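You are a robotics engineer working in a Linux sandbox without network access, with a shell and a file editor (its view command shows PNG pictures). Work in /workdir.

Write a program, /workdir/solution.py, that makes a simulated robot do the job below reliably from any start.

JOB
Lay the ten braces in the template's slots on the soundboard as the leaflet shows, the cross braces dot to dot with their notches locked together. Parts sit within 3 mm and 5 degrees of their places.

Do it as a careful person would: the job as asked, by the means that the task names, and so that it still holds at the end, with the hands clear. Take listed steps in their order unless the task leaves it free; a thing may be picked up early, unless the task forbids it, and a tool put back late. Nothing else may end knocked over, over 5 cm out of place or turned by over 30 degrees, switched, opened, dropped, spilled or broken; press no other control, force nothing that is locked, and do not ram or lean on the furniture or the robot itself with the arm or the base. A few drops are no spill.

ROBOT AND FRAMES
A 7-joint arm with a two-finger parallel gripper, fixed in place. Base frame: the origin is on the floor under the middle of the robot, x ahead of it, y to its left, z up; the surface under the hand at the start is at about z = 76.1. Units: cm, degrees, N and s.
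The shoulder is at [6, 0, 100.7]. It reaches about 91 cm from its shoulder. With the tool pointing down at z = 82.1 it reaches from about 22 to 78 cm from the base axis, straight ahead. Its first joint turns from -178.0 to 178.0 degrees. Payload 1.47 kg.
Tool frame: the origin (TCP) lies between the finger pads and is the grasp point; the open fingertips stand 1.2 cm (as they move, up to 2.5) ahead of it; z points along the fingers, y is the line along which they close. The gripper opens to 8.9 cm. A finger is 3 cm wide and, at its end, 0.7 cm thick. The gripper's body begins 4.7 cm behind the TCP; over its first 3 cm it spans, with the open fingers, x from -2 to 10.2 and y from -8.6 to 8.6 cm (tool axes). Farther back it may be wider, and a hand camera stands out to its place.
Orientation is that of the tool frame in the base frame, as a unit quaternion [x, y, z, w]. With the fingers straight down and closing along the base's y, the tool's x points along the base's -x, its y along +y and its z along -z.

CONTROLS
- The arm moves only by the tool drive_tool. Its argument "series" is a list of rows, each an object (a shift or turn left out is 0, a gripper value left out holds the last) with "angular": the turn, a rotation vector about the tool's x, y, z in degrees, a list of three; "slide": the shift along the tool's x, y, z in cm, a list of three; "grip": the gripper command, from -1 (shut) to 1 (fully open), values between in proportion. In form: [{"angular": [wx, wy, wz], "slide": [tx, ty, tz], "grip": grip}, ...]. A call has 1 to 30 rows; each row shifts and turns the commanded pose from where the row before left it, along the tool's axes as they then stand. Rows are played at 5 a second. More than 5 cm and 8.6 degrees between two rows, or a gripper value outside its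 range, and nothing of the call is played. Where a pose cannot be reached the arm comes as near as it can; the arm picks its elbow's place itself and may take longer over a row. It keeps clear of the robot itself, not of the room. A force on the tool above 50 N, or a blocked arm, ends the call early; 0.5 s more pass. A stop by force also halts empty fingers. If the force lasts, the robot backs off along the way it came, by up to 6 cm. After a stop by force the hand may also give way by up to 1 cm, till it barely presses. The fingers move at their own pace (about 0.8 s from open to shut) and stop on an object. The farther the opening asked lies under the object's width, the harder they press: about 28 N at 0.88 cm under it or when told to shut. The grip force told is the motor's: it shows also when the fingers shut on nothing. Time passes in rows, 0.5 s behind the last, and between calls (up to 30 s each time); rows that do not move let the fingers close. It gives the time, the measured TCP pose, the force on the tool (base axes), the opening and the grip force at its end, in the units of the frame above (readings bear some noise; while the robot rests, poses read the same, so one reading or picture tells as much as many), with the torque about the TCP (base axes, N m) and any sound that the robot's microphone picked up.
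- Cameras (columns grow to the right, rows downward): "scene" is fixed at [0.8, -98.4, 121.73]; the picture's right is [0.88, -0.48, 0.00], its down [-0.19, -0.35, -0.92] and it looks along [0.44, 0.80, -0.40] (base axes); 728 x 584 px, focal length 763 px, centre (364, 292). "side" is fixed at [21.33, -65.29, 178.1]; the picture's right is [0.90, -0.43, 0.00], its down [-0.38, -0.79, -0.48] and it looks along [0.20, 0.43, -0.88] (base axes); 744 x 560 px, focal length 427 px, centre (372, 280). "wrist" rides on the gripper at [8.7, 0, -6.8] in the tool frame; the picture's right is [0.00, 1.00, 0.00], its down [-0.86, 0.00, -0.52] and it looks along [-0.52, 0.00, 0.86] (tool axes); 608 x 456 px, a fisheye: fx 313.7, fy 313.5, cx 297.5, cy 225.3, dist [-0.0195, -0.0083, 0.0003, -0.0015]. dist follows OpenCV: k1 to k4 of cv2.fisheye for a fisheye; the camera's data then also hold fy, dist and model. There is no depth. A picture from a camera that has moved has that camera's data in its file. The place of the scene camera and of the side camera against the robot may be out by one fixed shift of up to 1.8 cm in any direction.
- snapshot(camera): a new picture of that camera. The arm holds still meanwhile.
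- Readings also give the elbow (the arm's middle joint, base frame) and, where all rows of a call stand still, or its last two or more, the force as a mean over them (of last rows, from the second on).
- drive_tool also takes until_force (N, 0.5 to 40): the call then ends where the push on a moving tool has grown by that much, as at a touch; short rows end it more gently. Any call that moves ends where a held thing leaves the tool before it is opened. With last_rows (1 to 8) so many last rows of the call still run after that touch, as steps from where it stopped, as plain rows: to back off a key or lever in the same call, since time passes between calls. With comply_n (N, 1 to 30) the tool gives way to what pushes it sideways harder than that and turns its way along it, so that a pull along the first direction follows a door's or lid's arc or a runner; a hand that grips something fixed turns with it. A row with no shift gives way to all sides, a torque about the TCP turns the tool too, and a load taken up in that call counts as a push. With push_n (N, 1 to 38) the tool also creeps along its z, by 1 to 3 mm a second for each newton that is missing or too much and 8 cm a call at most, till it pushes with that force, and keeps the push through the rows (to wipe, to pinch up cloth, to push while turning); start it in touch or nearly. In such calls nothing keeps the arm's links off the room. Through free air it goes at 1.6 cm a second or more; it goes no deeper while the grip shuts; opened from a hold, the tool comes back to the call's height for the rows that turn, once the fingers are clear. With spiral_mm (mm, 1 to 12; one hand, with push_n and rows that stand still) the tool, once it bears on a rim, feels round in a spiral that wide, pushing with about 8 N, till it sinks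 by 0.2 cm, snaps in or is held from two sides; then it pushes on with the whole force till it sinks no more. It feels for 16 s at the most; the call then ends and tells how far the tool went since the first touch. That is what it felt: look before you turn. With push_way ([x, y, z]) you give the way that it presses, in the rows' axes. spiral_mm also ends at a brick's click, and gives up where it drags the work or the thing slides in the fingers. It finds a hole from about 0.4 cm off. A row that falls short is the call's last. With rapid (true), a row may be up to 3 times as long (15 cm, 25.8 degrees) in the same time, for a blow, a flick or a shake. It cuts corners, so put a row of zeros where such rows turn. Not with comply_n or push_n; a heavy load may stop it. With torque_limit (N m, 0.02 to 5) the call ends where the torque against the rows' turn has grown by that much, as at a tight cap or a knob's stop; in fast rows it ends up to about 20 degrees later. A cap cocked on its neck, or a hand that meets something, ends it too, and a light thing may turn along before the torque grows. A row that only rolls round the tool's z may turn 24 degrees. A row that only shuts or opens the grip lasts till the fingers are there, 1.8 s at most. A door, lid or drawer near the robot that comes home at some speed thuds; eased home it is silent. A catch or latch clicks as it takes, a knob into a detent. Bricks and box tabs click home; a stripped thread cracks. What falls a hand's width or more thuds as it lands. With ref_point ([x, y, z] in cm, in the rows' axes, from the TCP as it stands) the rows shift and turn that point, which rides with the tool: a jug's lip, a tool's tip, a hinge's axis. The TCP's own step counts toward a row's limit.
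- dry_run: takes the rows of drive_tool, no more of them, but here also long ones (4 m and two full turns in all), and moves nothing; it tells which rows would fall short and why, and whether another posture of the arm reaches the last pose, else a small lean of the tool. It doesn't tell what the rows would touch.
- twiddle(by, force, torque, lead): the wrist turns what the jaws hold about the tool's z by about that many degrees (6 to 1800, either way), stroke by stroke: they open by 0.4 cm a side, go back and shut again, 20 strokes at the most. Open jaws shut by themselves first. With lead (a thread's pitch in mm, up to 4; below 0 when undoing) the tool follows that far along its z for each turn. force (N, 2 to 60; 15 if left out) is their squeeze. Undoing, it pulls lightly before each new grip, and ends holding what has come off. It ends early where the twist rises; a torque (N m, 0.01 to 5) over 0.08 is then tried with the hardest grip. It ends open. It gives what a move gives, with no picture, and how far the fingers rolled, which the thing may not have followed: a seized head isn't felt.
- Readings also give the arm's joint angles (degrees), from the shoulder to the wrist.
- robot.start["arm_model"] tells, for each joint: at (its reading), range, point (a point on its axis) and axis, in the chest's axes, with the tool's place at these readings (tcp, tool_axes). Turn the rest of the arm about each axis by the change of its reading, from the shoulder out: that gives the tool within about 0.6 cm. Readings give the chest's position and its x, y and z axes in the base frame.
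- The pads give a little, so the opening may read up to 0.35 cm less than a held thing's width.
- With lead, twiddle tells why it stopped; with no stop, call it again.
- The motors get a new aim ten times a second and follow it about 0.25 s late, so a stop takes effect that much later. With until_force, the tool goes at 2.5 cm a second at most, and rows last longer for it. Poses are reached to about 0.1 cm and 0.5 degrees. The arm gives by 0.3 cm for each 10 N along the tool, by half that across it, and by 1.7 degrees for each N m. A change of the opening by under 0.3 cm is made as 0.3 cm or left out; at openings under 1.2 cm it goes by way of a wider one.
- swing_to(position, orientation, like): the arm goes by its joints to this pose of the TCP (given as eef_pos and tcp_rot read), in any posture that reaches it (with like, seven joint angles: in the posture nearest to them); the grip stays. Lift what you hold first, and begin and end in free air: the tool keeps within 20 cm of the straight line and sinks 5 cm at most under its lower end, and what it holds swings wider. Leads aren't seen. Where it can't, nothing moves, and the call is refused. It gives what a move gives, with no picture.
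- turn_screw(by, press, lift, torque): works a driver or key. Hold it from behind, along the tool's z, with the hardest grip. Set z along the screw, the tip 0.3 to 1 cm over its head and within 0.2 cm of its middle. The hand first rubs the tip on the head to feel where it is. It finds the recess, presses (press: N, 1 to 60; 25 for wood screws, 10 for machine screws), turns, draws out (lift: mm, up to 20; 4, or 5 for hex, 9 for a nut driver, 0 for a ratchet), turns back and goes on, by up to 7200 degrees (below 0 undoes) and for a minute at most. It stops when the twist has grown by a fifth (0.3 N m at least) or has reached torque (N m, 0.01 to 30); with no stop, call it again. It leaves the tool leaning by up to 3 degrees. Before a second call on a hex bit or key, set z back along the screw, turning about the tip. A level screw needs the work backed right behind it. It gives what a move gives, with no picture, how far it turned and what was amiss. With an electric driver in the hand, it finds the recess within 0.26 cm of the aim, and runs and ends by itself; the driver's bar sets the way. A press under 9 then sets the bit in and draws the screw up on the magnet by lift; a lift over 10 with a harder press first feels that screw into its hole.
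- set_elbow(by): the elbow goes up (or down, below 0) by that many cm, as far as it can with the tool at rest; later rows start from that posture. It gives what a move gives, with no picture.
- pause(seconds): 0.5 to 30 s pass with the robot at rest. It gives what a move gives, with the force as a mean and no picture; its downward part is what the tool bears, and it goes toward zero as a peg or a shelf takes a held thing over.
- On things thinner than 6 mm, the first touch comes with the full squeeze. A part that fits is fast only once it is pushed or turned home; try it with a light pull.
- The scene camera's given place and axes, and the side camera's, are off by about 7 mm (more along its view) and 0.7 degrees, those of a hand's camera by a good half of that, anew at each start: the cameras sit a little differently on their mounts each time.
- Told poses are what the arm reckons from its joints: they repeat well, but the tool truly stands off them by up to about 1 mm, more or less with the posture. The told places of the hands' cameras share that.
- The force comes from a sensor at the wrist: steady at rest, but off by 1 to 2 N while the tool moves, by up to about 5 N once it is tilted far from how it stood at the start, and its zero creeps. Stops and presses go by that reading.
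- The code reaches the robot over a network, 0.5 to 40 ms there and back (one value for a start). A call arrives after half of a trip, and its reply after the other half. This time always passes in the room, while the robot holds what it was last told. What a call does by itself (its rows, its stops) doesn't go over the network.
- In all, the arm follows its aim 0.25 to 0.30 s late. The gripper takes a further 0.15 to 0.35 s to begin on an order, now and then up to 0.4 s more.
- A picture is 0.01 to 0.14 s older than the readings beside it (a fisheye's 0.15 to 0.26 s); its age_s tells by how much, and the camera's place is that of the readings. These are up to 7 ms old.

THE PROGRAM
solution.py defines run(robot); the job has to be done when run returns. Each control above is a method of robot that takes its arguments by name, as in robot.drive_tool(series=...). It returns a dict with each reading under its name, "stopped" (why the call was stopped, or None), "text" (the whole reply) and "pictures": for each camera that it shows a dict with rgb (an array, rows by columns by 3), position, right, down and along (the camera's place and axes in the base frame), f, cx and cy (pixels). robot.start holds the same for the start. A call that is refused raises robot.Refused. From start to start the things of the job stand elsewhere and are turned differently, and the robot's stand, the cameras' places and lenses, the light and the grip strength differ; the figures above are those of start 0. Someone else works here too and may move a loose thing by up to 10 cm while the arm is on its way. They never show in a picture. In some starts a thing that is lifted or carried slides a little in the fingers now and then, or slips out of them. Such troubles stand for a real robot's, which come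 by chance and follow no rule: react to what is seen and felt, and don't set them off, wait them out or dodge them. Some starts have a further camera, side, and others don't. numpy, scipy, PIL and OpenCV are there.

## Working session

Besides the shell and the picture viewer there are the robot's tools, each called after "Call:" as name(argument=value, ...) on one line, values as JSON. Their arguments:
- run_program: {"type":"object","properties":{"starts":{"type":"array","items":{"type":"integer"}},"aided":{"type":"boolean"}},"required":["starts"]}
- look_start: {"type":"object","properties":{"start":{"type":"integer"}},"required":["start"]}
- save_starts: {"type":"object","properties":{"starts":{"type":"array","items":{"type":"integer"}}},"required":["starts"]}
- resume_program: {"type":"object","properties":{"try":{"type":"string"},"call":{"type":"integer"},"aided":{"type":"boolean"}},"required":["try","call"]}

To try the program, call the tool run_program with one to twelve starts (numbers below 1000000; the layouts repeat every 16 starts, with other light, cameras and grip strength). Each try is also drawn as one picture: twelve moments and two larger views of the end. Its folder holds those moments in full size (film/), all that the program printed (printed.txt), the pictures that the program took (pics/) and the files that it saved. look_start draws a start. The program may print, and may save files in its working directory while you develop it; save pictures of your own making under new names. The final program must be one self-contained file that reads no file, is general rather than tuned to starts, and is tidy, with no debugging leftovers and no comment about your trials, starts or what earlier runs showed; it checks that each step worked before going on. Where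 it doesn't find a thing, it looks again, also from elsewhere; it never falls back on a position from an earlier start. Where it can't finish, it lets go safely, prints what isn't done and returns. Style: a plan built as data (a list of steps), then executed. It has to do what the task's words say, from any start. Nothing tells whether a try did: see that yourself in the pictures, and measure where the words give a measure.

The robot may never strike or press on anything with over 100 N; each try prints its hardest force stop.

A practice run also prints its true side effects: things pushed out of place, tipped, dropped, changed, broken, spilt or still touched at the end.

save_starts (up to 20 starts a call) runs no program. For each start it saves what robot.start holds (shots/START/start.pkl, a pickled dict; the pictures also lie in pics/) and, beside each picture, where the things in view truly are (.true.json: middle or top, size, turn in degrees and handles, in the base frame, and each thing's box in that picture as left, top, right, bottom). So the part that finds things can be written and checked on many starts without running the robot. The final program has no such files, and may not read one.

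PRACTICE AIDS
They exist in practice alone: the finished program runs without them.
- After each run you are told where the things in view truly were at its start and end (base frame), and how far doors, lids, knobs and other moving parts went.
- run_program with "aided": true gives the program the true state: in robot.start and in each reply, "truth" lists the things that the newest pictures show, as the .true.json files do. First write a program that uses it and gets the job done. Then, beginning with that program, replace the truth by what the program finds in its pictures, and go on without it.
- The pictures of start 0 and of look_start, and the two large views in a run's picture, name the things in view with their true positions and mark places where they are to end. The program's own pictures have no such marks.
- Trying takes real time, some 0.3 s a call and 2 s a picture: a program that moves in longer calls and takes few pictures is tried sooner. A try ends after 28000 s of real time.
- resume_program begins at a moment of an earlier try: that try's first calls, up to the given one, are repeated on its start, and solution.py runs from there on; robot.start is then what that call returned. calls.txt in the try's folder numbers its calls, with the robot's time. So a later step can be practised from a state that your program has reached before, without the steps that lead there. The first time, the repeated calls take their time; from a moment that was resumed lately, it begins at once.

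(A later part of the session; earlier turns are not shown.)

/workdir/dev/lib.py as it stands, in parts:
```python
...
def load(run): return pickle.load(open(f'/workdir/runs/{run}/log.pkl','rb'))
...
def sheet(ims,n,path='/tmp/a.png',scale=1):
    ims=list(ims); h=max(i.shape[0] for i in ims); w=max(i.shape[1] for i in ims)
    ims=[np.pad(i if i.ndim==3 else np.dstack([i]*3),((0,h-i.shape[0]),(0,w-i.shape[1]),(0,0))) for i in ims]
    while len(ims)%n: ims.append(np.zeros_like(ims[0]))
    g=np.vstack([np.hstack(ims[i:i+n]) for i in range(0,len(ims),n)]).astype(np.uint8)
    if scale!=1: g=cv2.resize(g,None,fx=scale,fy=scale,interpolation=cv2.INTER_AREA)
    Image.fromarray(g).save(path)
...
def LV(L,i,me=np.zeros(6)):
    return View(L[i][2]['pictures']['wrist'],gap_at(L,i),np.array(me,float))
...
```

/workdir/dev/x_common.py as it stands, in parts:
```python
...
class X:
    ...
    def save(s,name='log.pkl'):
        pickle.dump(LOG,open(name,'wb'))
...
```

```bash
cd /workdir; cat runs/011_start0/trace.txt | grep -v "same\|board seen" | cut -c1-230 | head -90
```

```text
[3|1] board [41.254 -6.416 77.059] 89.77558673654273 [ 0.003 -0.022  0.114 -0.092 -0.067 -0.007] 0.9408014571948998
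[6|2] board [41.366 -6.448 76.486] 89.84829274119943 [ 0.    -0.134  0.678 -0.029 -0.054 -0.109] 0.9289383561643836
[9|3] board [41.539 -6.156 76.48 ] 89.86362190668702 [-0.324 -0.244  0.645 -0.008 -0.037 -0.131] 0.9234737747205503
[12|4] board [41.539 -6.164 76.478] 89.88055410018578 [-0.319 -0.235  0.635 -0.003 -0.029 -0.15 ] 0.9238754325259516
[21|7] room [62.139 -5.364 73.878] 90.0 [62.4 41.8] 1 (array([66.739, -0.564, 73.878]), np.float64(-76.44023783507198))
[21|7] sightings (46.1,28.6,172 L29.2) (37.8,21.9,-170 L29.1) (35.0,-35.8,173 L20.3) (57.2,-46.9,-171 L14.2) (70.7,-34.3,-159 L14.4c) (41.8,39.9,57 L7.8c) (40.6,-56.6,54 L5.0) (25.8,-41.2,143 L4.8) (30.2,-30.2,143 L4.9) (39.8,-50.
[21|7] sightings (37.8,21.9,-170 L29.1) (35.0,-35.8,173 L20.3) (40.6,-56.6,54 L5.0) (25.8,-41.2,143 L4.8) (30.2,-30.2,143 L4.9) (39.8,-50.4,95 L4.9) (46.3,29.0,172 L29.3) (57.4,-46.8,-171 L14.2) (69.1,-34.8,-157 L10.4c) (40.9,38.4
[21|7] sightings (37.8,21.9,-170 L29.1) (35.0,-35.8,173 L20.3) (40.6,-56.6,54 L5.0) (25.8,-41.2,143 L4.8) (30.2,-30.2,143 L4.9) (39.8,-50.4,95 L4.9) (46.3,29.0,172 L29.3) (57.4,-46.8,-171 L14.2) (69.1,-34.8,-157 L10.4c) (40.9,38.4
[21|7] sightings (37.8,21.9,-170 L29.1) (35.0,-35.8,173 L20.3) (40.6,-56.6,54 L5.0) (25.8,-41.2,143 L4.8) (30.2,-30.2,143 L4.9) (39.8,-50.4,95 L4.9) (46.3,29.0,172 L29.3) (57.4,-46.8,-171 L14.2) (69.1,-34.8,-157 L10.4c) (40.9,38.4
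[21|7] sightings (37.8,21.9,-170 L29.1) (35.0,-35.8,173 L20.3) (40.6,-56.6,54 L5.0) (25.8,-41.2,143 L4.8) (30.2,-30.2,143 L4.9) (39.8,-50.4,95 L4.9) (46.3,29.0,172 L29.3) (57.4,-46.8,-171 L14.2) (69.1,-34.8,-157 L10.4c) (40.9,38.4
[21|7] sightings (37.8,21.9,-170 L29.1) (35.0,-35.8,173 L20.3) (40.6,-56.6,54 L5.0) (25.8,-41.2,143 L4.8) (30.2,-30.2,143 L4.9) (39.8,-50.4,95 L4.9) (46.3,29.0,172 L29.3) (40.9,38.4,59 L3.7c) (71.0,-33.8,-154 L14.3) (57.6,-46.8,-1
[21|7] sightings (35.0,-35.8,173 L20.3) (40.6,-56.6,54 L5.0) (25.8,-41.2,143 L4.8) (30.2,-30.2,143 L4.9) (39.8,-50.4,95 L4.9) (71.0,-33.8,-154 L14.3) (57.6,-46.8,-170 L14.2) (37.9,22.1,10 L29.3b) (46.2,29.2,-7 L29.3r) (45.4,45.5,5
[21|7] sightings (30.2,-30.2,143 L4.9) (37.9,22.1,10 L29.3b) (46.2,29.2,-7 L29.3r) (45.4,45.5,54 L18.9) (35.3,-35.6,173 L20.3) (70.7,-33.8,-155 L14.4) (57.4,-46.7,-171 L14.3) (39.9,-50.9,93 L4.8) (26.2,-41.6,145 L4.9) (40.5,-56.8,
[21|7] ===== short tone bar 33.9
[21|7] grasp 0.1 True [ 0.    0.   -3.12  0.    0.    0.  ] [  -0.   -0. -180.] [-42.26   59.869   0.     58.05    0.001  62.082 -51.675]
[25|8]   identify short tone bar True [ 57.474 -46.641  73.954] -170.66 {back:1.00 front:1.00 side:1.00}
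[25|8] grasp 0.1 True [ 0.    0.   -3.12  0.    0.    0.  ] [  -0.    0. -180.] [-42.19   59.73    0.     58.177   0.001  62.095 -51.541]
[28|9]   identify short tone bar True [ 57.529 -46.624  74.026] -170.67 {back:1.00 front:1.00 side:1.00}
[30|9] closed None 0.63 [-0.015  0.034 -0.054  0.219  0.135 -0.069] [-0.3, -0.6, 0.0]
[31|10] held [-0.03  -0.048  0.013  0.    -0.014 -0.082] {back:1.00 front:1.00 side:1.00}
[34|10] TEXT out of reach, approached as far as the arm can: row 2 (row 2: the arm is stretched; short by 0.5 cm and 6.0 degrees)
[36|10] TEXT out of reach, approached as far as the arm can: row 3 (row 3: the arm is stretched; short by 1.7 cm and 0.0 degrees)
[40|11] sightings (30.2,-30.2,143 L4.9) (37.9,22.1,10 L29.3b) (46.2,29.2,-7 L29.3r) (45.4,45.5,54 L18.9) (35.3,-35.6,173 L20.3) (39.9,-50.9,93 L4.8) (26.2,-41.6,145 L4.9) (56.5,-39.9,-171 L14.3) (70.7,-33.7,-155 L14.3) (40.5,-56.8
[40|11] grasp 0.1 True [ 0.    0.   -3.12  0.    0.    0.  ] [  -0.   -0. -180.] [-38.344  47.077   0.     81.197   0.     51.727 -47.62 ]
[44|12]   identify short tone bar True [ 56.28  -39.509  73.943] -170.92 {back:1.00 front:1.00 side:0.53}
[44|12]   identify short tone bar False [ 56.409 -40.586  74.253] -170.87 {back:0.00 front:0.00 side:0.88 taper:0.07}
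[44|12]   identify short tone bar False [ 56.289 -39.215  74.267] -170.92 {back:1.00 front:1.00 side:1.00 taper:1.00}
[44|12] grasp 0.09 False [ 0.    0.   -2.59  0.    0.    0.  ] [  -0.    0. -180.] [-38.384  47.43    0.     81.41    0.     51.161 -47.475]
[47|13]   identify short tone bar False [ 56.331 -39.217  74.4  ] -171.03 {back:1.00 front:1.00 side:0.90 taper:1.00}
[51|13] closed None 1.44 [ 0.     0.002 -0.025 -0.114 -0.009  0.141] [-0.3, 0.0, 0.0]
[59|13] up [[  0.57   -0.545   0.614  49.59 ]
 [  0.821   0.375  -0.43  -30.29 ]
 [  0.004   0.75    0.662 144.58 ]
 [  0.      0.      0.      1.   ]] [-32.5   0.   -2.1 114.9   0.3 -66.3 -90. ]
[64|15] turned 0.0
[69|16] TROUBLE it slipped out of the fingers
[69|16] TROUBLE it was not found, or could not be taken
[69|16] TROUBLE it was not found, or could not be taken
[69|16] TROUBLE it was not found, or could not be taken
[69|16] TROUBLE it was not found, or could not be taken
[69|16] TROUBLE it was not found, or could not be taken
[69|16] ===== finger brace 99.7
[72|16] TEXT heard: thud
[73|17] sightings (37.9,22.1,10 L29.3b) (46.2,29.2,-7 L29.3r) (45.4,45.5,54 L18.9) (35.3,-35.6,173 L20.3) (39.9,-50.9,93 L4.8) (26.2,-41.6,145 L4.9) (40.5,-56.8,49 L4.8) (33.8,-30.8,176 L14.5) (70.8,-33.9,-155 L14.3) (29.8,-27.6,1
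[74|17] REFUSED swing_to it found no way there; nothing moved
[77|18] sightings (37.9,22.1,10 L29.3b) (46.2,29.2,-7 L29.3r) (45.4,45.5,54 L18.9) (39.9,-50.9,93 L4.8) (40.5,-56.8,49 L4.8) (70.8,-33.9,-155 L14.3) (35.0,-36.1,176 L20.2) (33.5,-30.8,177 L14.2) (25.9,-41.4,145 L4.8) (35.0,-27.7,1
[80|19] sightings (37.9,22.1,10 L29.3b) (46.2,29.2,-7 L29.3r) (45.4,45.5,54 L18.9) (39.9,-50.9,93 L4.8) (40.5,-56.8,49 L4.8) (35.0,-36.1,176 L20.2) (33.5,-30.8,177 L14.2) (25.9,-41.4,145 L4.8) (35.0,-27.7,179 L14.9c) (70.8,-33.8,-
[83|20] sightings (37.9,22.1,10 L29.3b) (46.2,29.2,-7 L29.3r) (45.4,45.5,54 L18.9) (39.9,-50.9,93 L4.8) (40.5,-56.8,49 L4.8) (35.0,-36.1,176 L20.2) (33.5,-30.8,177 L14.2) (25.9,-41.4,145 L4.8) (70.8,-33.8,-155 L14.3) (34.8,-27.8,-
[86|21] sightings (37.9,22.1,10 L29.3b) (46.2,29.2,-7 L29.3r) (45.4,45.5,54 L18.9) (39.9,-50.9,93 L4.8) (40.5,-56.8,49 L4.8) (35.0,-36.1,176 L20.2) (33.5,-30.8,177 L14.2) (25.9,-41.4,145 L4.8) (34.8,-27.8,-179 L13.8cB) (71.0,-33.6
[89|22] sightings (37.9,22.1,10 L29.3b) (46.2,29.2,-7 L29.3r) (45.4,45.5,54 L18.9) (39.9,-50.9,93 L4.8) (40.5,-56.8,49 L4.8) (35.0,-36.1,176 L20.2) (33.5,-30.8,177 L14.2) (25.9,-41.4,145 L4.8) (34.8,-27.8,-179 L13.8cB) (71.0,-33.6
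[92|23] sightings (37.9,22.1,10 L29.3b) (46.2,29.2,-7 L29.3r) (45.4,45.5,54 L18.9) (35.0,-36.1,176 L20.2) (33.5,-30.8,177 L14.2) (25.9,-41.4,145 L4.8) (34.8,-27.8,-179 L13.8cB) (71.0,-33.6,-155 L14.3) (40.0,-51.1,94 L4.8) (40.5,-5
[95|24] sightings (37.9,22.1,10 L29.3b) (46.2,29.2,-7 L29.3r) (45.4,45.5,54 L18.9) (35.0,-36.1,176 L20.2) (33.5,-30.8,177 L14.2) (25.9,-41.4,145 L4.8) (34.8,-27.8,-179 L13.8cB) (71.0,-33.6,-155 L14.3) (40.0,-51.1,94 L4.8) (40.5,-5
[98|25] sightings (37.9,22.1,10 L29.3b) (46.2,29.2,-7 L29.3r) (45.4,45.5,54 L18.9) (35.0,-36.1,176 L20.2) (33.5,-30.8,177 L14.2) (25.9,-41.4,145 L4.8) (34.8,-27.8,-179 L13.8cB) (71.0,-33.6,-155 L14.3) (39.9,-51.1,94 L4.6) (40.3,-5
[101|26] sightings (37.9,22.1,10 L29.3b) (46.2,29.2,-7 L29.3r) (45.4,45.5,54 L18.9) (35.0,-36.1,176 L20.2) (33.5,-30.8,177 L14.2) (25.9,-41.4,145 L4.8) (34.8,-27.8,-179 L13.8cB) (71.0,-33.6,-155 L14.3) (39.9,-51.1,94 L4.6) (40.3,-
[104|27] sightings (37.9,22.1,10 L29.3b) (46.2,29.2,-7 L29.3r) (45.4,45.5,54 L18.9) (35.0,-36.1,176 L20.2) (33.5,-30.8,177 L14.2) (25.9,-41.4,145 L4.8) (34.8,-27.8,-179 L13.8cB) (71.0,-33.6,-155 L14.3) (39.9,-51.1,94 L4.6) (40.3,-
[107|28] sightings (46.2,29.2,-7 L29.3r) (45.4,45.5,54 L18.9) (35.0,-36.1,176 L20.2) (33.5,-30.8,177 L14.2) (25.9,-41.4,145 L4.8) (34.8,-27.8,-179 L13.8cB) (71.0,-33.6,-155 L14.3) (39.9,-51.1,94 L4.6) (40.3,-57.1,49 L4.8) (38.0,22
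[110|29] sightings (46.2,29.2,-7 L29.3r) (45.4,45.5,54 L18.9) (35.0,-36.1,176 L20.2) (33.5,-30.8,177 L14.2) (25.9,-41.4,145 L4.8) (34.8,-27.8,-179 L13.8cB) (71.0,-33.6,-155 L14.3) (39.9,-51.1,94 L4.6) (40.3,-57.1,49 L4.8) (37.8,22
[113|30] sightings (46.2,29.2,-7 L29.3r) (45.4,45.5,54 L18.9) (35.0,-36.1,176 L20.2) (33.5,-30.8,177 L14.2) (25.9,-41.4,145 L4.8) (34.8,-27.8,-179 L13.8cB) (71.0,-33.6,-155 L14.3) (39.9,-51.1,94 L4.6) (40.3,-57.1,49 L4.8) (37.8,22
[116|31] sightings (46.2,29.2,-7 L29.3r) (35.0,-36.1,176 L20.2) (33.5,-30.8,177 L14.2) (25.9,-41.4,145 L4.8) (34.8,-27.8,-179 L13.8cB) (71.0,-33.6,-155 L14.3) (39.9,-51.1,94 L4.6) (40.3,-57.1,49 L4.8) (37.8,22.1,10 L29.2b) (47.8,2
[119|32] sightings (46.2,29.2,-7 L29.3r) (35.0,-36.1,176 L20.2) (33.5,-30.8,177 L14.2) (25.9,-41.4,145 L4.8) (34.8,-27.8,-179 L13.8cB) (71.0,-33.6,-155 L14.3) (39.9,-51.1,94 L4.6) (40.3,-57.1,49 L4.8) (37.8,22.1,10 L29.2b) (47.8,2
[122|33] sightings (46.2,29.2,-7 L29.3r) (35.0,-36.1,176 L20.2) (33.5,-30.8,177 L14.2) (25.9,-41.4,145 L4.8) (34.8,-27.8,-179 L13.8cB) (71.0,-33.6,-155 L14.3) (39.9,-51.1,94 L4.6) (40.3,-57.1,49 L4.8) (37.8,22.1,10 L29.2b) (47.8,2
[122|33] grasp 0.06 True [ 0.    0.   -3.12  0.    0.    0.  ] [  -0.   -0. -180.] [-64.374  17.811   0.    131.062  -0.001  31.128 -28.947]
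[127|34]   identify finger brace True [ 25.86  -41.469  73.873] 144.15 {back:0.00 foot:1.00 front:1.00 side:1.00}
[127|34]   identify finger brace False [ 25.815 -41.864  74.228] 144.48 {back:1.00 front:0.00 side:0.62 taper:0.05}
[127|34]   identify finger brace False [ 26.204 -41.326  74.219] 144.38 {back:1.00 front:0.00 side:0.62 taper:0.15}
[131|35] sightings (46.2,29.2,-7 L29.3r) (35.0,-36.1,176 L20.2) (33.5,-30.8,177 L14.2) (34.8,-27.8,-179 L13.8cB) (71.0,-33.6,-155 L14.3) (39.9,-51.1,94 L4.6) (40.3,-57.1,49 L4.8) (37.8,22.1,10 L29.2b) (47.8,23.7,-169 L26.5bc) (45.
[131|35] grasp 0.06 True [ 0.    0.   -3.12  0.    0.    0.  ] [  -0.   -0. -180.] [-64.319  17.93    0.    130.875  -0.001  31.196 -28.925]
[135|36]   identify finger brace True [ 25.902 -41.424  73.904] 144.24 {back:1.00 foot:0.00 front:1.00 side:1.00}
[135|36] grasp 0.06 True [ 0.    0.   -3.12  0.    0.    0.  ] [  -0.   -0. -180.] [-64.362  17.836   0.    130.962  -0.     31.203 -28.608]
[138|37]   identify finger brace True [ 25.876 -41.411  73.944] 144.05 {back:1.00 foot:1.00 front:1.00 side:1.00}
[140|37] closed None 0.63 [-0.035  0.012 -0.036  0.108 -0.034 -0.055] [0.0, -0.5, 0.0]
[141|38] held [-0.    -0.046  0.025  0.     0.022 -0.266] {back:1.00 foot:1.00 front:1.00 side:1.00}
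[150|39] sightings (46.2,29.2,-7 L29.3r) (35.0,-36.1,176 L20.2) (33.5,-30.8,177 L14.2) (34.8,-27.8,-179 L13.8cB) (71.0,-33.6,-155 L14.3) (39.9,-51.1,94 L4.6) (40.3,-57.1,49 L4.8) (37.8,22.1,10 L29.2b) (47.8,23.7,-169 L26.5bc) (45.
[153|40] sightings (46.2,29.2,-7 L29.3r) (35.0,-36.1,176 L20.2) (33.5,-30.8,177 L14.2) (34.8,-27.8,-179 L13.8cB) (71.0,-33.6,-155 L14.3) (39.9,-51.1,94 L4.6) (40.3,-57.1,49 L4.8) (37.8,22.1,10 L29.2b) (47.8,23.7,-169 L26.5bc) (45.
[156|41] sightings (46.2,29.2,-7 L29.3r) (35.0,-36.1,176 L20.2) (33.5,-30.8,177 L14.2) (34.8,-27.8,-179 L13.8cB) (71.0,-33.6,-155 L14.3) (37.8,22.1,10 L29.2b) (47.8,23.7,-169 L26.5bc) (45.5,45.6,54 L18.9) (25.6,-41.8,142 L4.8) (39
[159|42] sightings (46.2,29.2,-7 L29.3r) (35.0,-36.1,176 L20.2) (33.5,-30.8,177 L14.2) (34.8,-27.8,-179 L13.8cB) (71.0,-33.6,-155 L14.3) (37.8,22.1,10 L29.2b) (47.8,23.7,-169 L26.5bc) (45.5,45.6,54 L18.9) (25.6,-41.8,142 L4.8) (39
[162|43] sightings (46.2,29.2,-7 L29.3r) (35.0,-36.1,176 L20.2) (33.5,-30.8,177 L14.2) (34.8,-27.8,-179 L13.8cB) (71.0,-33.6,-155 L14.3) (37.8,22.1,10 L29.2b) (47.8,23.7,-169 L26.5bc) (45.5,45.6,54 L18.9) (25.6,-41.8,142 L4.8) (39
[165|44] sightings (46.2,29.2,-7 L29.3r) (35.0,-36.1,176 L20.2) (33.5,-30.8,177 L14.2) (34.8,-27.8,-179 L13.8cB) (71.0,-33.6,-155 L14.3) (37.8,22.1,10 L29.2b) (45.5,45.6,54 L18.9) (25.6,-41.8,142 L4.8) (39.9,-51.2,94 L4.8) (40.3,-
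[168|45] sightings (46.2,29.2,-7 L29.3r) (35.0,-36.1,176 L20.2) (33.5,-30.8,177 L14.2) (34.8,-27.8,-179 L13.8cB) (71.0,-33.6,-155 L14.3) (37.8,22.1,10 L29.2b) (45.5,45.6,54 L18.9) (25.6,-41.8,142 L4.8) (39.9,-51.2,94 L4.8) (40.3,-
[171|46] sightings (46.2,29.2,-7 L29.3r) (35.0,-36.1,176 L20.2) (33.5,-30.8,177 L14.2) (34.8,-27.8,-179 L13.8cB) (71.0,-33.6,-155 L14.3) (37.8,22.1,10 L29.2b) (45.5,45.6,54 L18.9) (25.6,-41.8,142 L4.8) (39.9,-51.2,94 L4.8) (40.3,-
[174|47] sightings (46.2,29.2,-7 L29.3r) (35.0,-36.1,176 L20.2) (33.5,-30.8,177 L14.2) (34.8,-27.8,-179 L13.8cB) (71.0,-33.6,-155 L14.3) (37.8,22.1,10 L29.2b) (45.5,45.6,54 L18.9) (25.6,-41.8,142 L4.8) (39.9,-51.2,94 L4.8) (40.3,-
[177|48] sightings (46.2,29.2,-7 L29.3r) (35.0,-36.1,176 L20.2) (33.5,-30.8,177 L14.2) (34.8,-27.8,-179 L13.8cB) (71.0,-33.6,-155 L14.3) (37.8,22.1,10 L29.2b) (45.5,45.6,54 L18.9) (25.6,-41.8,142 L4.8) (39.9,-51.2,94 L4.8) (40.3,-
[180|49] sightings (46.2,29.2,-7 L29.3r) (35.0,-36.1,176 L20.2) (33.5,-30.8,177 L14.2) (34.8,-27.8,-179 L13.8cB) (71.0,-33.6,-155 L14.3) (45.5,45.6,54 L18.9) (25.6,-41.8,142 L4.8) (39.9,-51.2,94 L4.8) (40.3,-57.1,49 L4.8) (37.7,22
[183|50] sightings (46.2,29.2,-7 L29.3r) (35.0,-36.1,176 L20.2) (33.5,-30.8,177 L14.2) (34.8,-27.8,-179 L13.8cB) (71.0,-33.6,-155 L14.3) (45.5,45.6,54 L18.9) (25.6,-41.8,142 L4.8) (39.9,-51.2,94 L4.8) (40.3,-57.1,49 L4.8) (37.7,22
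[186|51] sightings (46.2,29.2,-7 L29.3r) (35.0,-36.1,176 L20.2) (33.5,-30.8,177 L14.2) (34.8,-27.8,-179 L13.8cB) (71.0,-33.6,-155 L14.3) (45.5,45.6,54 L18.9) (25.6,-41.8,142 L4.8) (39.9,-51.2,94 L4.8) (40.3,-57.1,49 L4.8) (37.7,22
[189|52] sightings (46.2,29.2,-7 L29.3r) (35.0,-36.1,176 L20.2) (33.5,-30.8,177 L14.2) (34.8,-27.8,-179 L13.8cB) (71.0,-33.6,-155 L14.3) (45.5,45.6,54 L18.9) (25.6,-41.8,142 L4.8) (39.9,-51.2,94 L4.8) (40.3,-57.1,49 L4.8) (37.7,22
[192|53] sightings (46.2,29.2,-7 L29.3r) (35.0,-36.1,176 L20.2) (33.5,-30.8,177 L14.2) (34.8,-27.8,-179 L13.8cB) (71.0,-33.6,-155 L14.3) (45.5,45.6,54 L18.9) (25.6,-41.8,142 L4.8) (39.9,-51.2,94 L4.8) (40.3,-57.1,49 L4.8) (37.7,22
[195|54] sightings (46.2,29.2,-7 L29.3r) (35.0,-36.1,176 L20.2) (33.5,-30.8,177 L14.2) (34.8,-27.8,-179 L13.8cB) (71.0,-33.6,-155 L14.3) (45.5,45.6,54 L18.9) (25.6,-41.8,142 L4.8) (39.9,-51.2,94 L4.8) (40.3,-57.1,49 L4.8) (37.7,22
[195|54] grasp 0.05 True [ 0.    0.   -3.12  0.    0.    0.  ] [  -0.   -0. -180.] [-64.943  18.176   0.    130.488  -0.001  31.338 -26.876]
[200|55]   identify finger brace True [ 25.618 -41.582  73.897] 142.41 {back:1.00 foot:0.00 front:1.00 side:0.55}
```

```bash
cd /workdir; grep -E "turned|up \[|TROUBLE|closed|set |DOWN|fallen|heard" runs/011_start0/trace.txt | cut -c1-160 | tail -32; cat > /tmp/t.py <<'E'
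exec(open('/workdir/dev/lib.py').read())
L=load('011_start0')
ups=[i for i in range(len(L)-6) if [l[0] for l in L[i:i+6]]==['snapshot','drive_tool','pause','snapshot','drive_tool','snapshot']]
print(ups)
ims=[]
for u in ups[:3]:
    ims+=[np.clip(LV(L,i).rgb[130:456,150:450]*1.5,0,255) for i in (u,u+3,u+5)]
sheet(ims,3,scale=1.3)
E
python3 /tmp/t.py
```

```text
[308|73] closed None 1.35 [ 0.005  0.005 -0.206 -0.122 -0.056 -0.073] [-0.1, -0.8, -0.1]
[310|73] set down [ 28.612 -41.81   73.878] -38.175594373512325
[314|73] set [ 0.04   0.028 -0.056  0.108 -0.037 -0.001]
[343|80] fallen [ 30.536 -43.377  74.464] [ 26.722 -40.325  74.551]
[351|80] closed None 1.35 [ 0.041  0.016 -0.233  0.053 -0.221  0.025] [-0.3, 0.0, -0.1]
[353|80] set down [ 28.662 -41.835  73.878] -38.682333179525216
[357|80] set [ 0.025  0.006 -0.059  0.178 -0.184 -0.037]
[359|80] TROUBLE it was not found, or could not be taken
[386|87] fallen [ 30.573 -43.388  74.428] [ 26.779 -40.29   74.631]
[394|87] closed None 1.35 [ 0.013 -0.017 -0.294  0.237 -0.021 -0.194] [-0.6, -0.3, 0.3]
[396|87] set down [ 28.674 -41.776  73.878] -39.040305018952616
[400|87] set [ 0.008  0.001 -0.068  0.031 -0.254  0.113]
[429|94] fallen [ 30.573 -43.314  74.531] [ 26.804 -40.204  74.546]
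[437|94] closed None 1.35 [-0.025 -0.038 -0.221  0.108  0.14   0.093] [-0.4, -0.5, 0.2]
[439|94] set down [ 28.661 -41.77   73.878] -39.62358724581089
[443|94] set [-0.012  0.004  0.01   0.108 -0.039  0.   ]
[472|101] fallen [ 30.514 -43.325  74.505] [ 26.726 -40.163  74.552]
[480|101] closed None 1.35 [ 0.005 -0.071 -0.232  0.127 -0.104 -0.225] [-0.4, -0.2, -0.1]
[482|101] set down [ 28.646 -41.721  73.878] -39.62288472047028
[486|101] set [ 0.017  0.019  0.     0.216 -0.078  0.001]
[500|103] closed None 1.35 [ 0.016 -0.036 -0.135  0.215 -0.077 -0.118] [-0.6, -0.3, 0.1]
[508|103] up [[  0.704  -0.474   0.529  43.38 ]
[513|105] turned 0.0
[518|106] TROUBLE it slipped out of the fingers
[521|106] TEXT heard: thud
[529|108] closed None 1.35 [-0.032 -0.049 -0.149  0.084 -0.077 -0.244] [-0.4, -0.3, 0.2]
[537|108] up [[  0.703  -0.479   0.526  43.43 ]
[542|110] turned 0.0
[547|111] TROUBLE it slipped out of the fingers
[550|111] TEXT heard: thud
[556|113] closed None 0.63 [ 0.047  0.015 -0.145 -0.104 -0.047 -0.123] [-0.7, -0.3, 2.6]
[566|116] DOWN finger brace 0 [ 0.066  0.039  0.174  0.138 -0.367 -0.025] [-0.7, -0.6, 0.6] [0.09, -0.1, -0.01]
[60, 509, 538]
```

View /tmp/a.png

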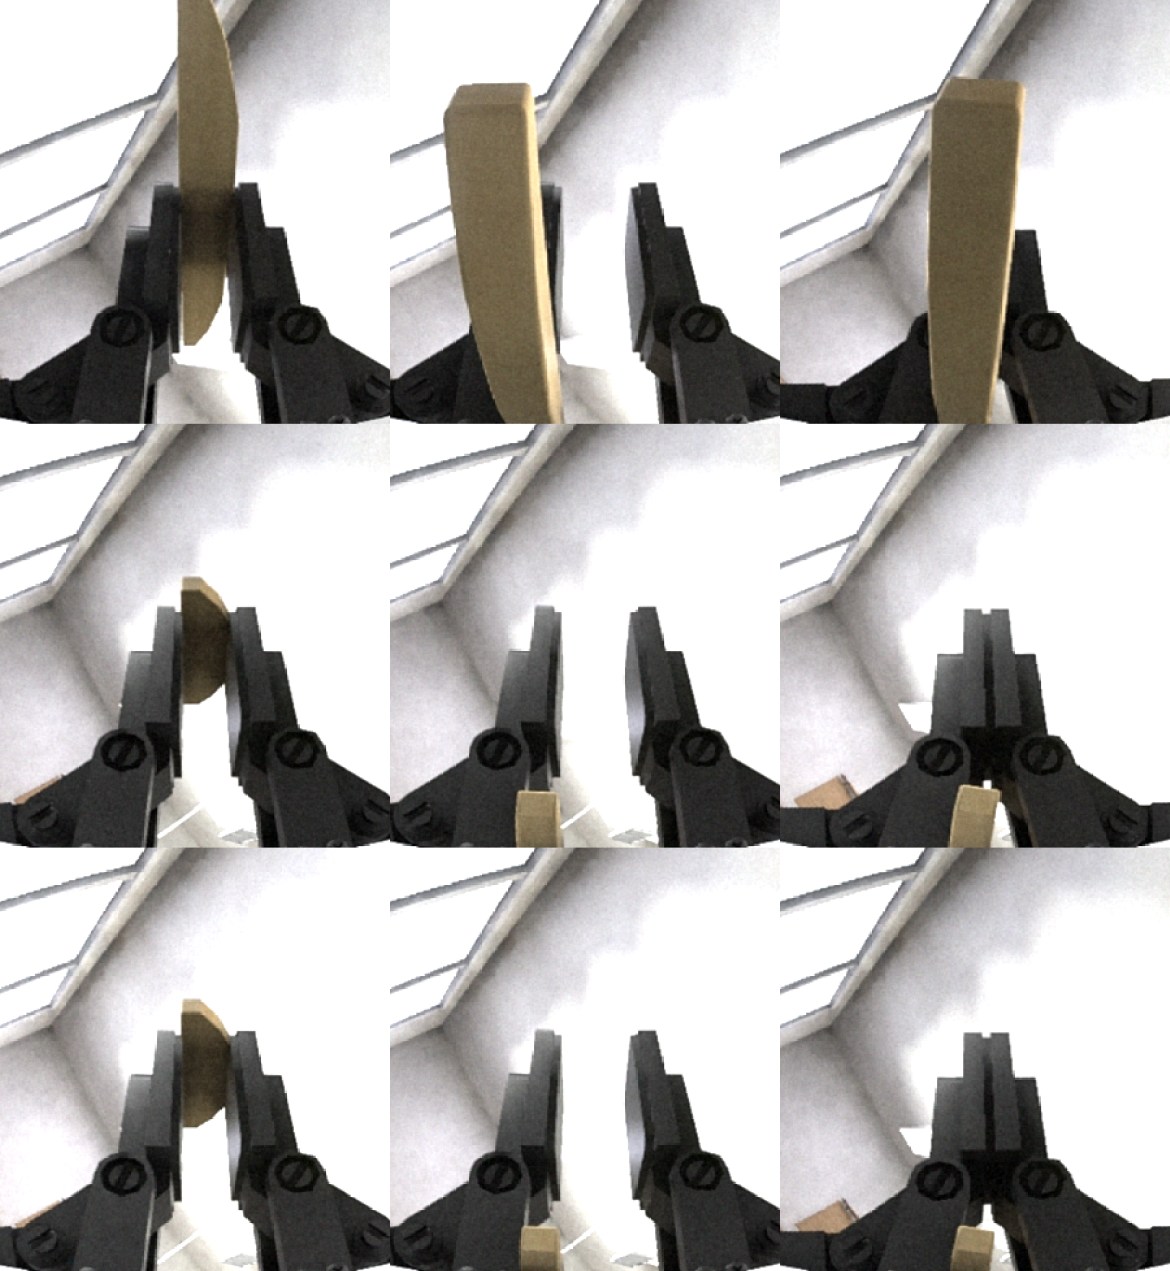

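```bash
cd /workdir; sed -n 56,64p runs/011_start0/calls.txt | cut -c1-150; cat > solution.py <<'E'
import numpy as np, pickle
from PIL import Image
from scipy.spatial.transform import Rotation
def run(robot):
    ims=[]
    def snap():
        ims.append(np.clip(robot.snapshot(camera="wrist")["pictures"]["wrist"]["rgb"][130:456,200:400]*1.5,0,255).astype(np.uint8))
    def turn(a,n=4):
        r=robot.drive_tool(series=[{"angular":[a/n,0,0]}]*n+[{},{}])
        print(np.degrees(np.arcsin(Rotation.from_quat(r["tcp_rot"]).as_matrix()[2,2])).round(1), r["finger_gap"])
    turn(27,6); snap()
    r=robot.drive_tool(series=[{"grip":2*1.85/8.88-1}]); print(r["finger_gap"]); snap()
    for a in (6,3,3,3,3,3,3):
        turn(-a); snap()
    r=robot.drive_tool(series=[{"grip":-1}]); print(r["finger_gap"]); snap()
    Image.fromarray(np.vstack([np.hstack(ims[:5]),np.hstack(ims[5:])])).save("sheet.png")
E
```

```text
56 86.2 s swing_to
57 87.8 s swing_to
58 89.3 s swing_to
59 90.4 s pause
60 90.4 s snapshot
61 91.5 s drive_tool
62 92.5 s pause
63 92.5 s snapshot
64 93.9 s drive_tool
```

Call:
resume_program(try="011_start0", call=59, aided=true)

```text
start 0: the program ran to its end; ended at 107 s after 20 calls; force stops 0; side effects: br short is still touched; picture: runs/012_start0/film.png
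truly, at the start (base frame, cm): red-dotted cross brace middle [46.1, 29.1, 74.8], turned -7.0 degrees; blue-dotted cross brace middle [37.8, 22.1, 74.8], turned 10.0 degrees; long tone bar middle [45.5, 45.5, 74.7], turned 54.0 degrees; short tone bar middle [57.5, -46.6, 74.7], turned -170.0 degrees; wide transverse brace middle [35.1, -35.6, 74.8], turned -7.0 degrees; narrow transverse brace middle [70.9, -33.5, 74.7], turned 26.0 degrees; finger brace middle [40.3, -56.9, 74.7], turned 50.0 degrees; finger brace middle [25.9, -41.3, 74.7], turned 145.0 degrees; finger brace middle [39.9, -50.9, 74.7], turned 95.0 degrees; finger brace middle [30.3, -30.3, 74.7], turned -36.0 degrees; leaflet middle [75.8, 1.8, 87.3], turned -77.0 degrees
truly, at the end (base frame, cm): red-dotted cross brace middle [46.1, 29.1, 74.8], turned -7.0 degrees; blue-dotted cross brace middle [37.8, 22.1, 74.8], turned 10.0 degrees; long tone bar middle [45.5, 45.5, 74.7], turned 54.0 degrees; short tone bar middle [47.3, -28.7, 141.8], turned -125.0 degrees; wide transverse brace middle [35.1, -35.6, 74.8], turned -7.0 degrees; narrow transverse brace middle [70.9, -33.5, 74.7], turned 26.0 degrees; finger brace middle [40.3, -56.9, 74.7], turned 50.0 degrees; finger brace middle [25.9, -41.3, 74.7], turned 145.0 degrees; finger brace middle [39.9, -50.9, 74.7], turned 95.0 degrees; finger brace middle [30.3, -30.3, 74.7], turned -36.0 degrees
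14.3 1.44
1.83
20.1 1.83
23.4 1.83
26.1 1.83
29.3 1.83
32.4 1.83
35.4 1.83
38.1 1.83
0.0
```

View /workdir/runs/012_start0/sheet.png

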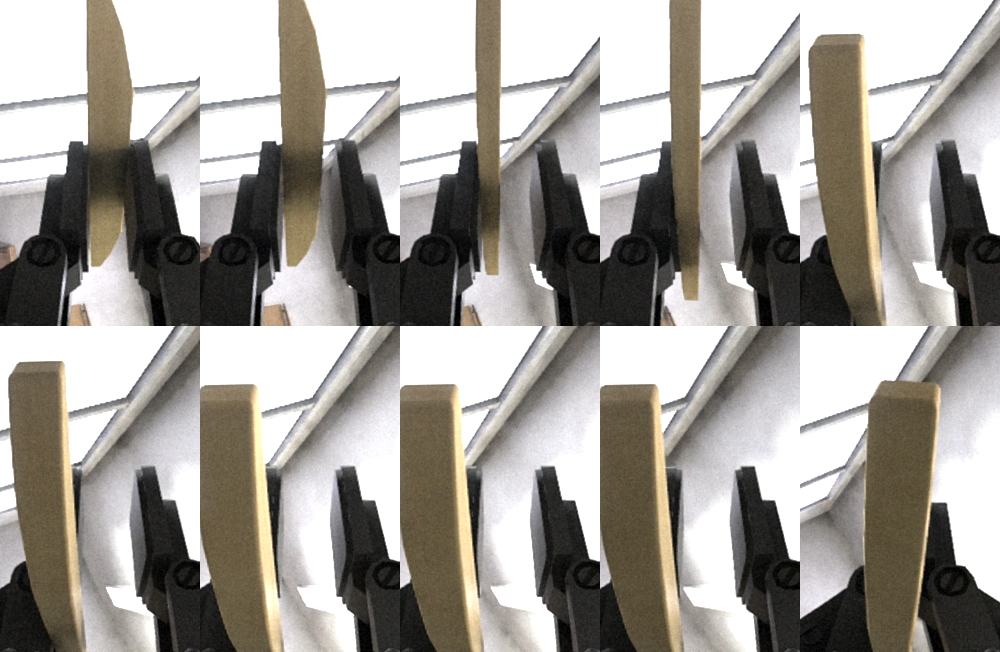

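```bash
cd /workdir; cat > solution.py <<'E'
import numpy as np, pickle
from PIL import Image
from scipy.spatial.transform import Rotation
def run(robot):
    ims=[]
    def snap():
        ims.append(np.clip(robot.snapshot(camera="wrist")["pictures"]["wrist"]["rgb"][130:456,200:400]*1.5,0,255).astype(np.uint8))
    def turn(a,n=4):
        r=robot.drive_tool(series=[{"angular":[a/n,0,0]}]*n+[{},{}])
        print(np.degrees(np.arcsin(Rotation.from_quat(r["tcp_rot"]).as_matrix()[2,2])).round(1), r["finger_gap"],r["time_s"])
    turn(4,2); snap()
    for n in (1,2,3):
        r=robot.drive_tool(series=[{"grip":2*1.85/8.88-1,"slide":[0.001,0,0]}]*n+[{"grip":-1,"slide":[-0.001,0,0]},{},{}]); print(n,r["finger_gap"],r["time_s"]); snap()
        if r["finger_gap"]<1: break
    if r["finger_gap"]>0.3:
        turn(24); snap()
        r=robot.drive_tool(series=[{"grip":2*1.4/8.88-1}]); print(r["finger_gap"]); snap()
        for k in range(3):
            robot.pause(seconds=3); snap()
        for k in range(2):
            turn(-4);robot.pause(seconds=2); snap()
    ims+=[ims[0]*0]*12
    Image.fromarray(np.vstack([np.hstack(ims[:6]),np.hstack(ims[6:12])])).save("sheet.png")
E
```

```text
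(no output)
```

Call:
resume_program(try="011_start0", call=59, aided=true)

```text
start 0: the program ran to its end; ended at 94 s after 4 calls; force stops 0; side effects: br short is still touched; picture: runs/013_start0/film.png
truly, at the start (base frame, cm): red-dotted cross brace middle [46.1, 29.1, 74.8], turned -7.0 degrees; blue-dotted cross brace middle [37.8, 22.1, 74.8], turned 10.0 degrees; long tone bar middle [45.5, 45.5, 74.7], turned 54.0 degrees; short tone bar middle [57.5, -46.6, 74.7], turned -170.0 degrees; wide transverse brace middle [35.1, -35.6, 74.8], turned -7.0 degrees; narrow transverse brace middle [70.9, -33.5, 74.7], turned 26.0 degrees; finger brace middle [40.3, -56.9, 74.7], turned 50.0 degrees; finger brace middle [25.9, -41.3, 74.7], turned 145.0 degrees; finger brace middle [39.9, -50.9, 74.7], turned 95.0 degrees; finger brace middle [30.3, -30.3, 74.7], turned -36.0 degrees; leaflet middle [75.8, 1.8, 87.3], turned -77.0 degrees
truly, at the end (base frame, cm): red-dotted cross brace middle [46.1, 29.1, 74.8], turned -7.0 degrees; blue-dotted cross brace middle [37.8, 22.1, 74.8], turned 10.0 degrees; long tone bar middle [45.5, 45.5, 74.7], turned 54.0 degrees; short tone bar middle [46.8, -28.5, 141.8], turned -124.0 degrees; wide transverse brace middle [35.1, -35.6, 74.8], turned -7.0 degrees; narrow transverse brace middle [70.9, -33.5, 74.7], turned 26.0 degrees; finger brace middle [40.3, -56.9, 74.7], turned 50.0 degrees; finger brace middle [25.9, -41.3, 74.7], turned 145.0 degrees; finger brace middle [39.9, -50.9, 74.7], turned 95.0 degrees; finger brace middle [30.3, -30.3, 74.7], turned -36.0 degrees
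37.5 1.44 91.7
1 0.0 93.7
```

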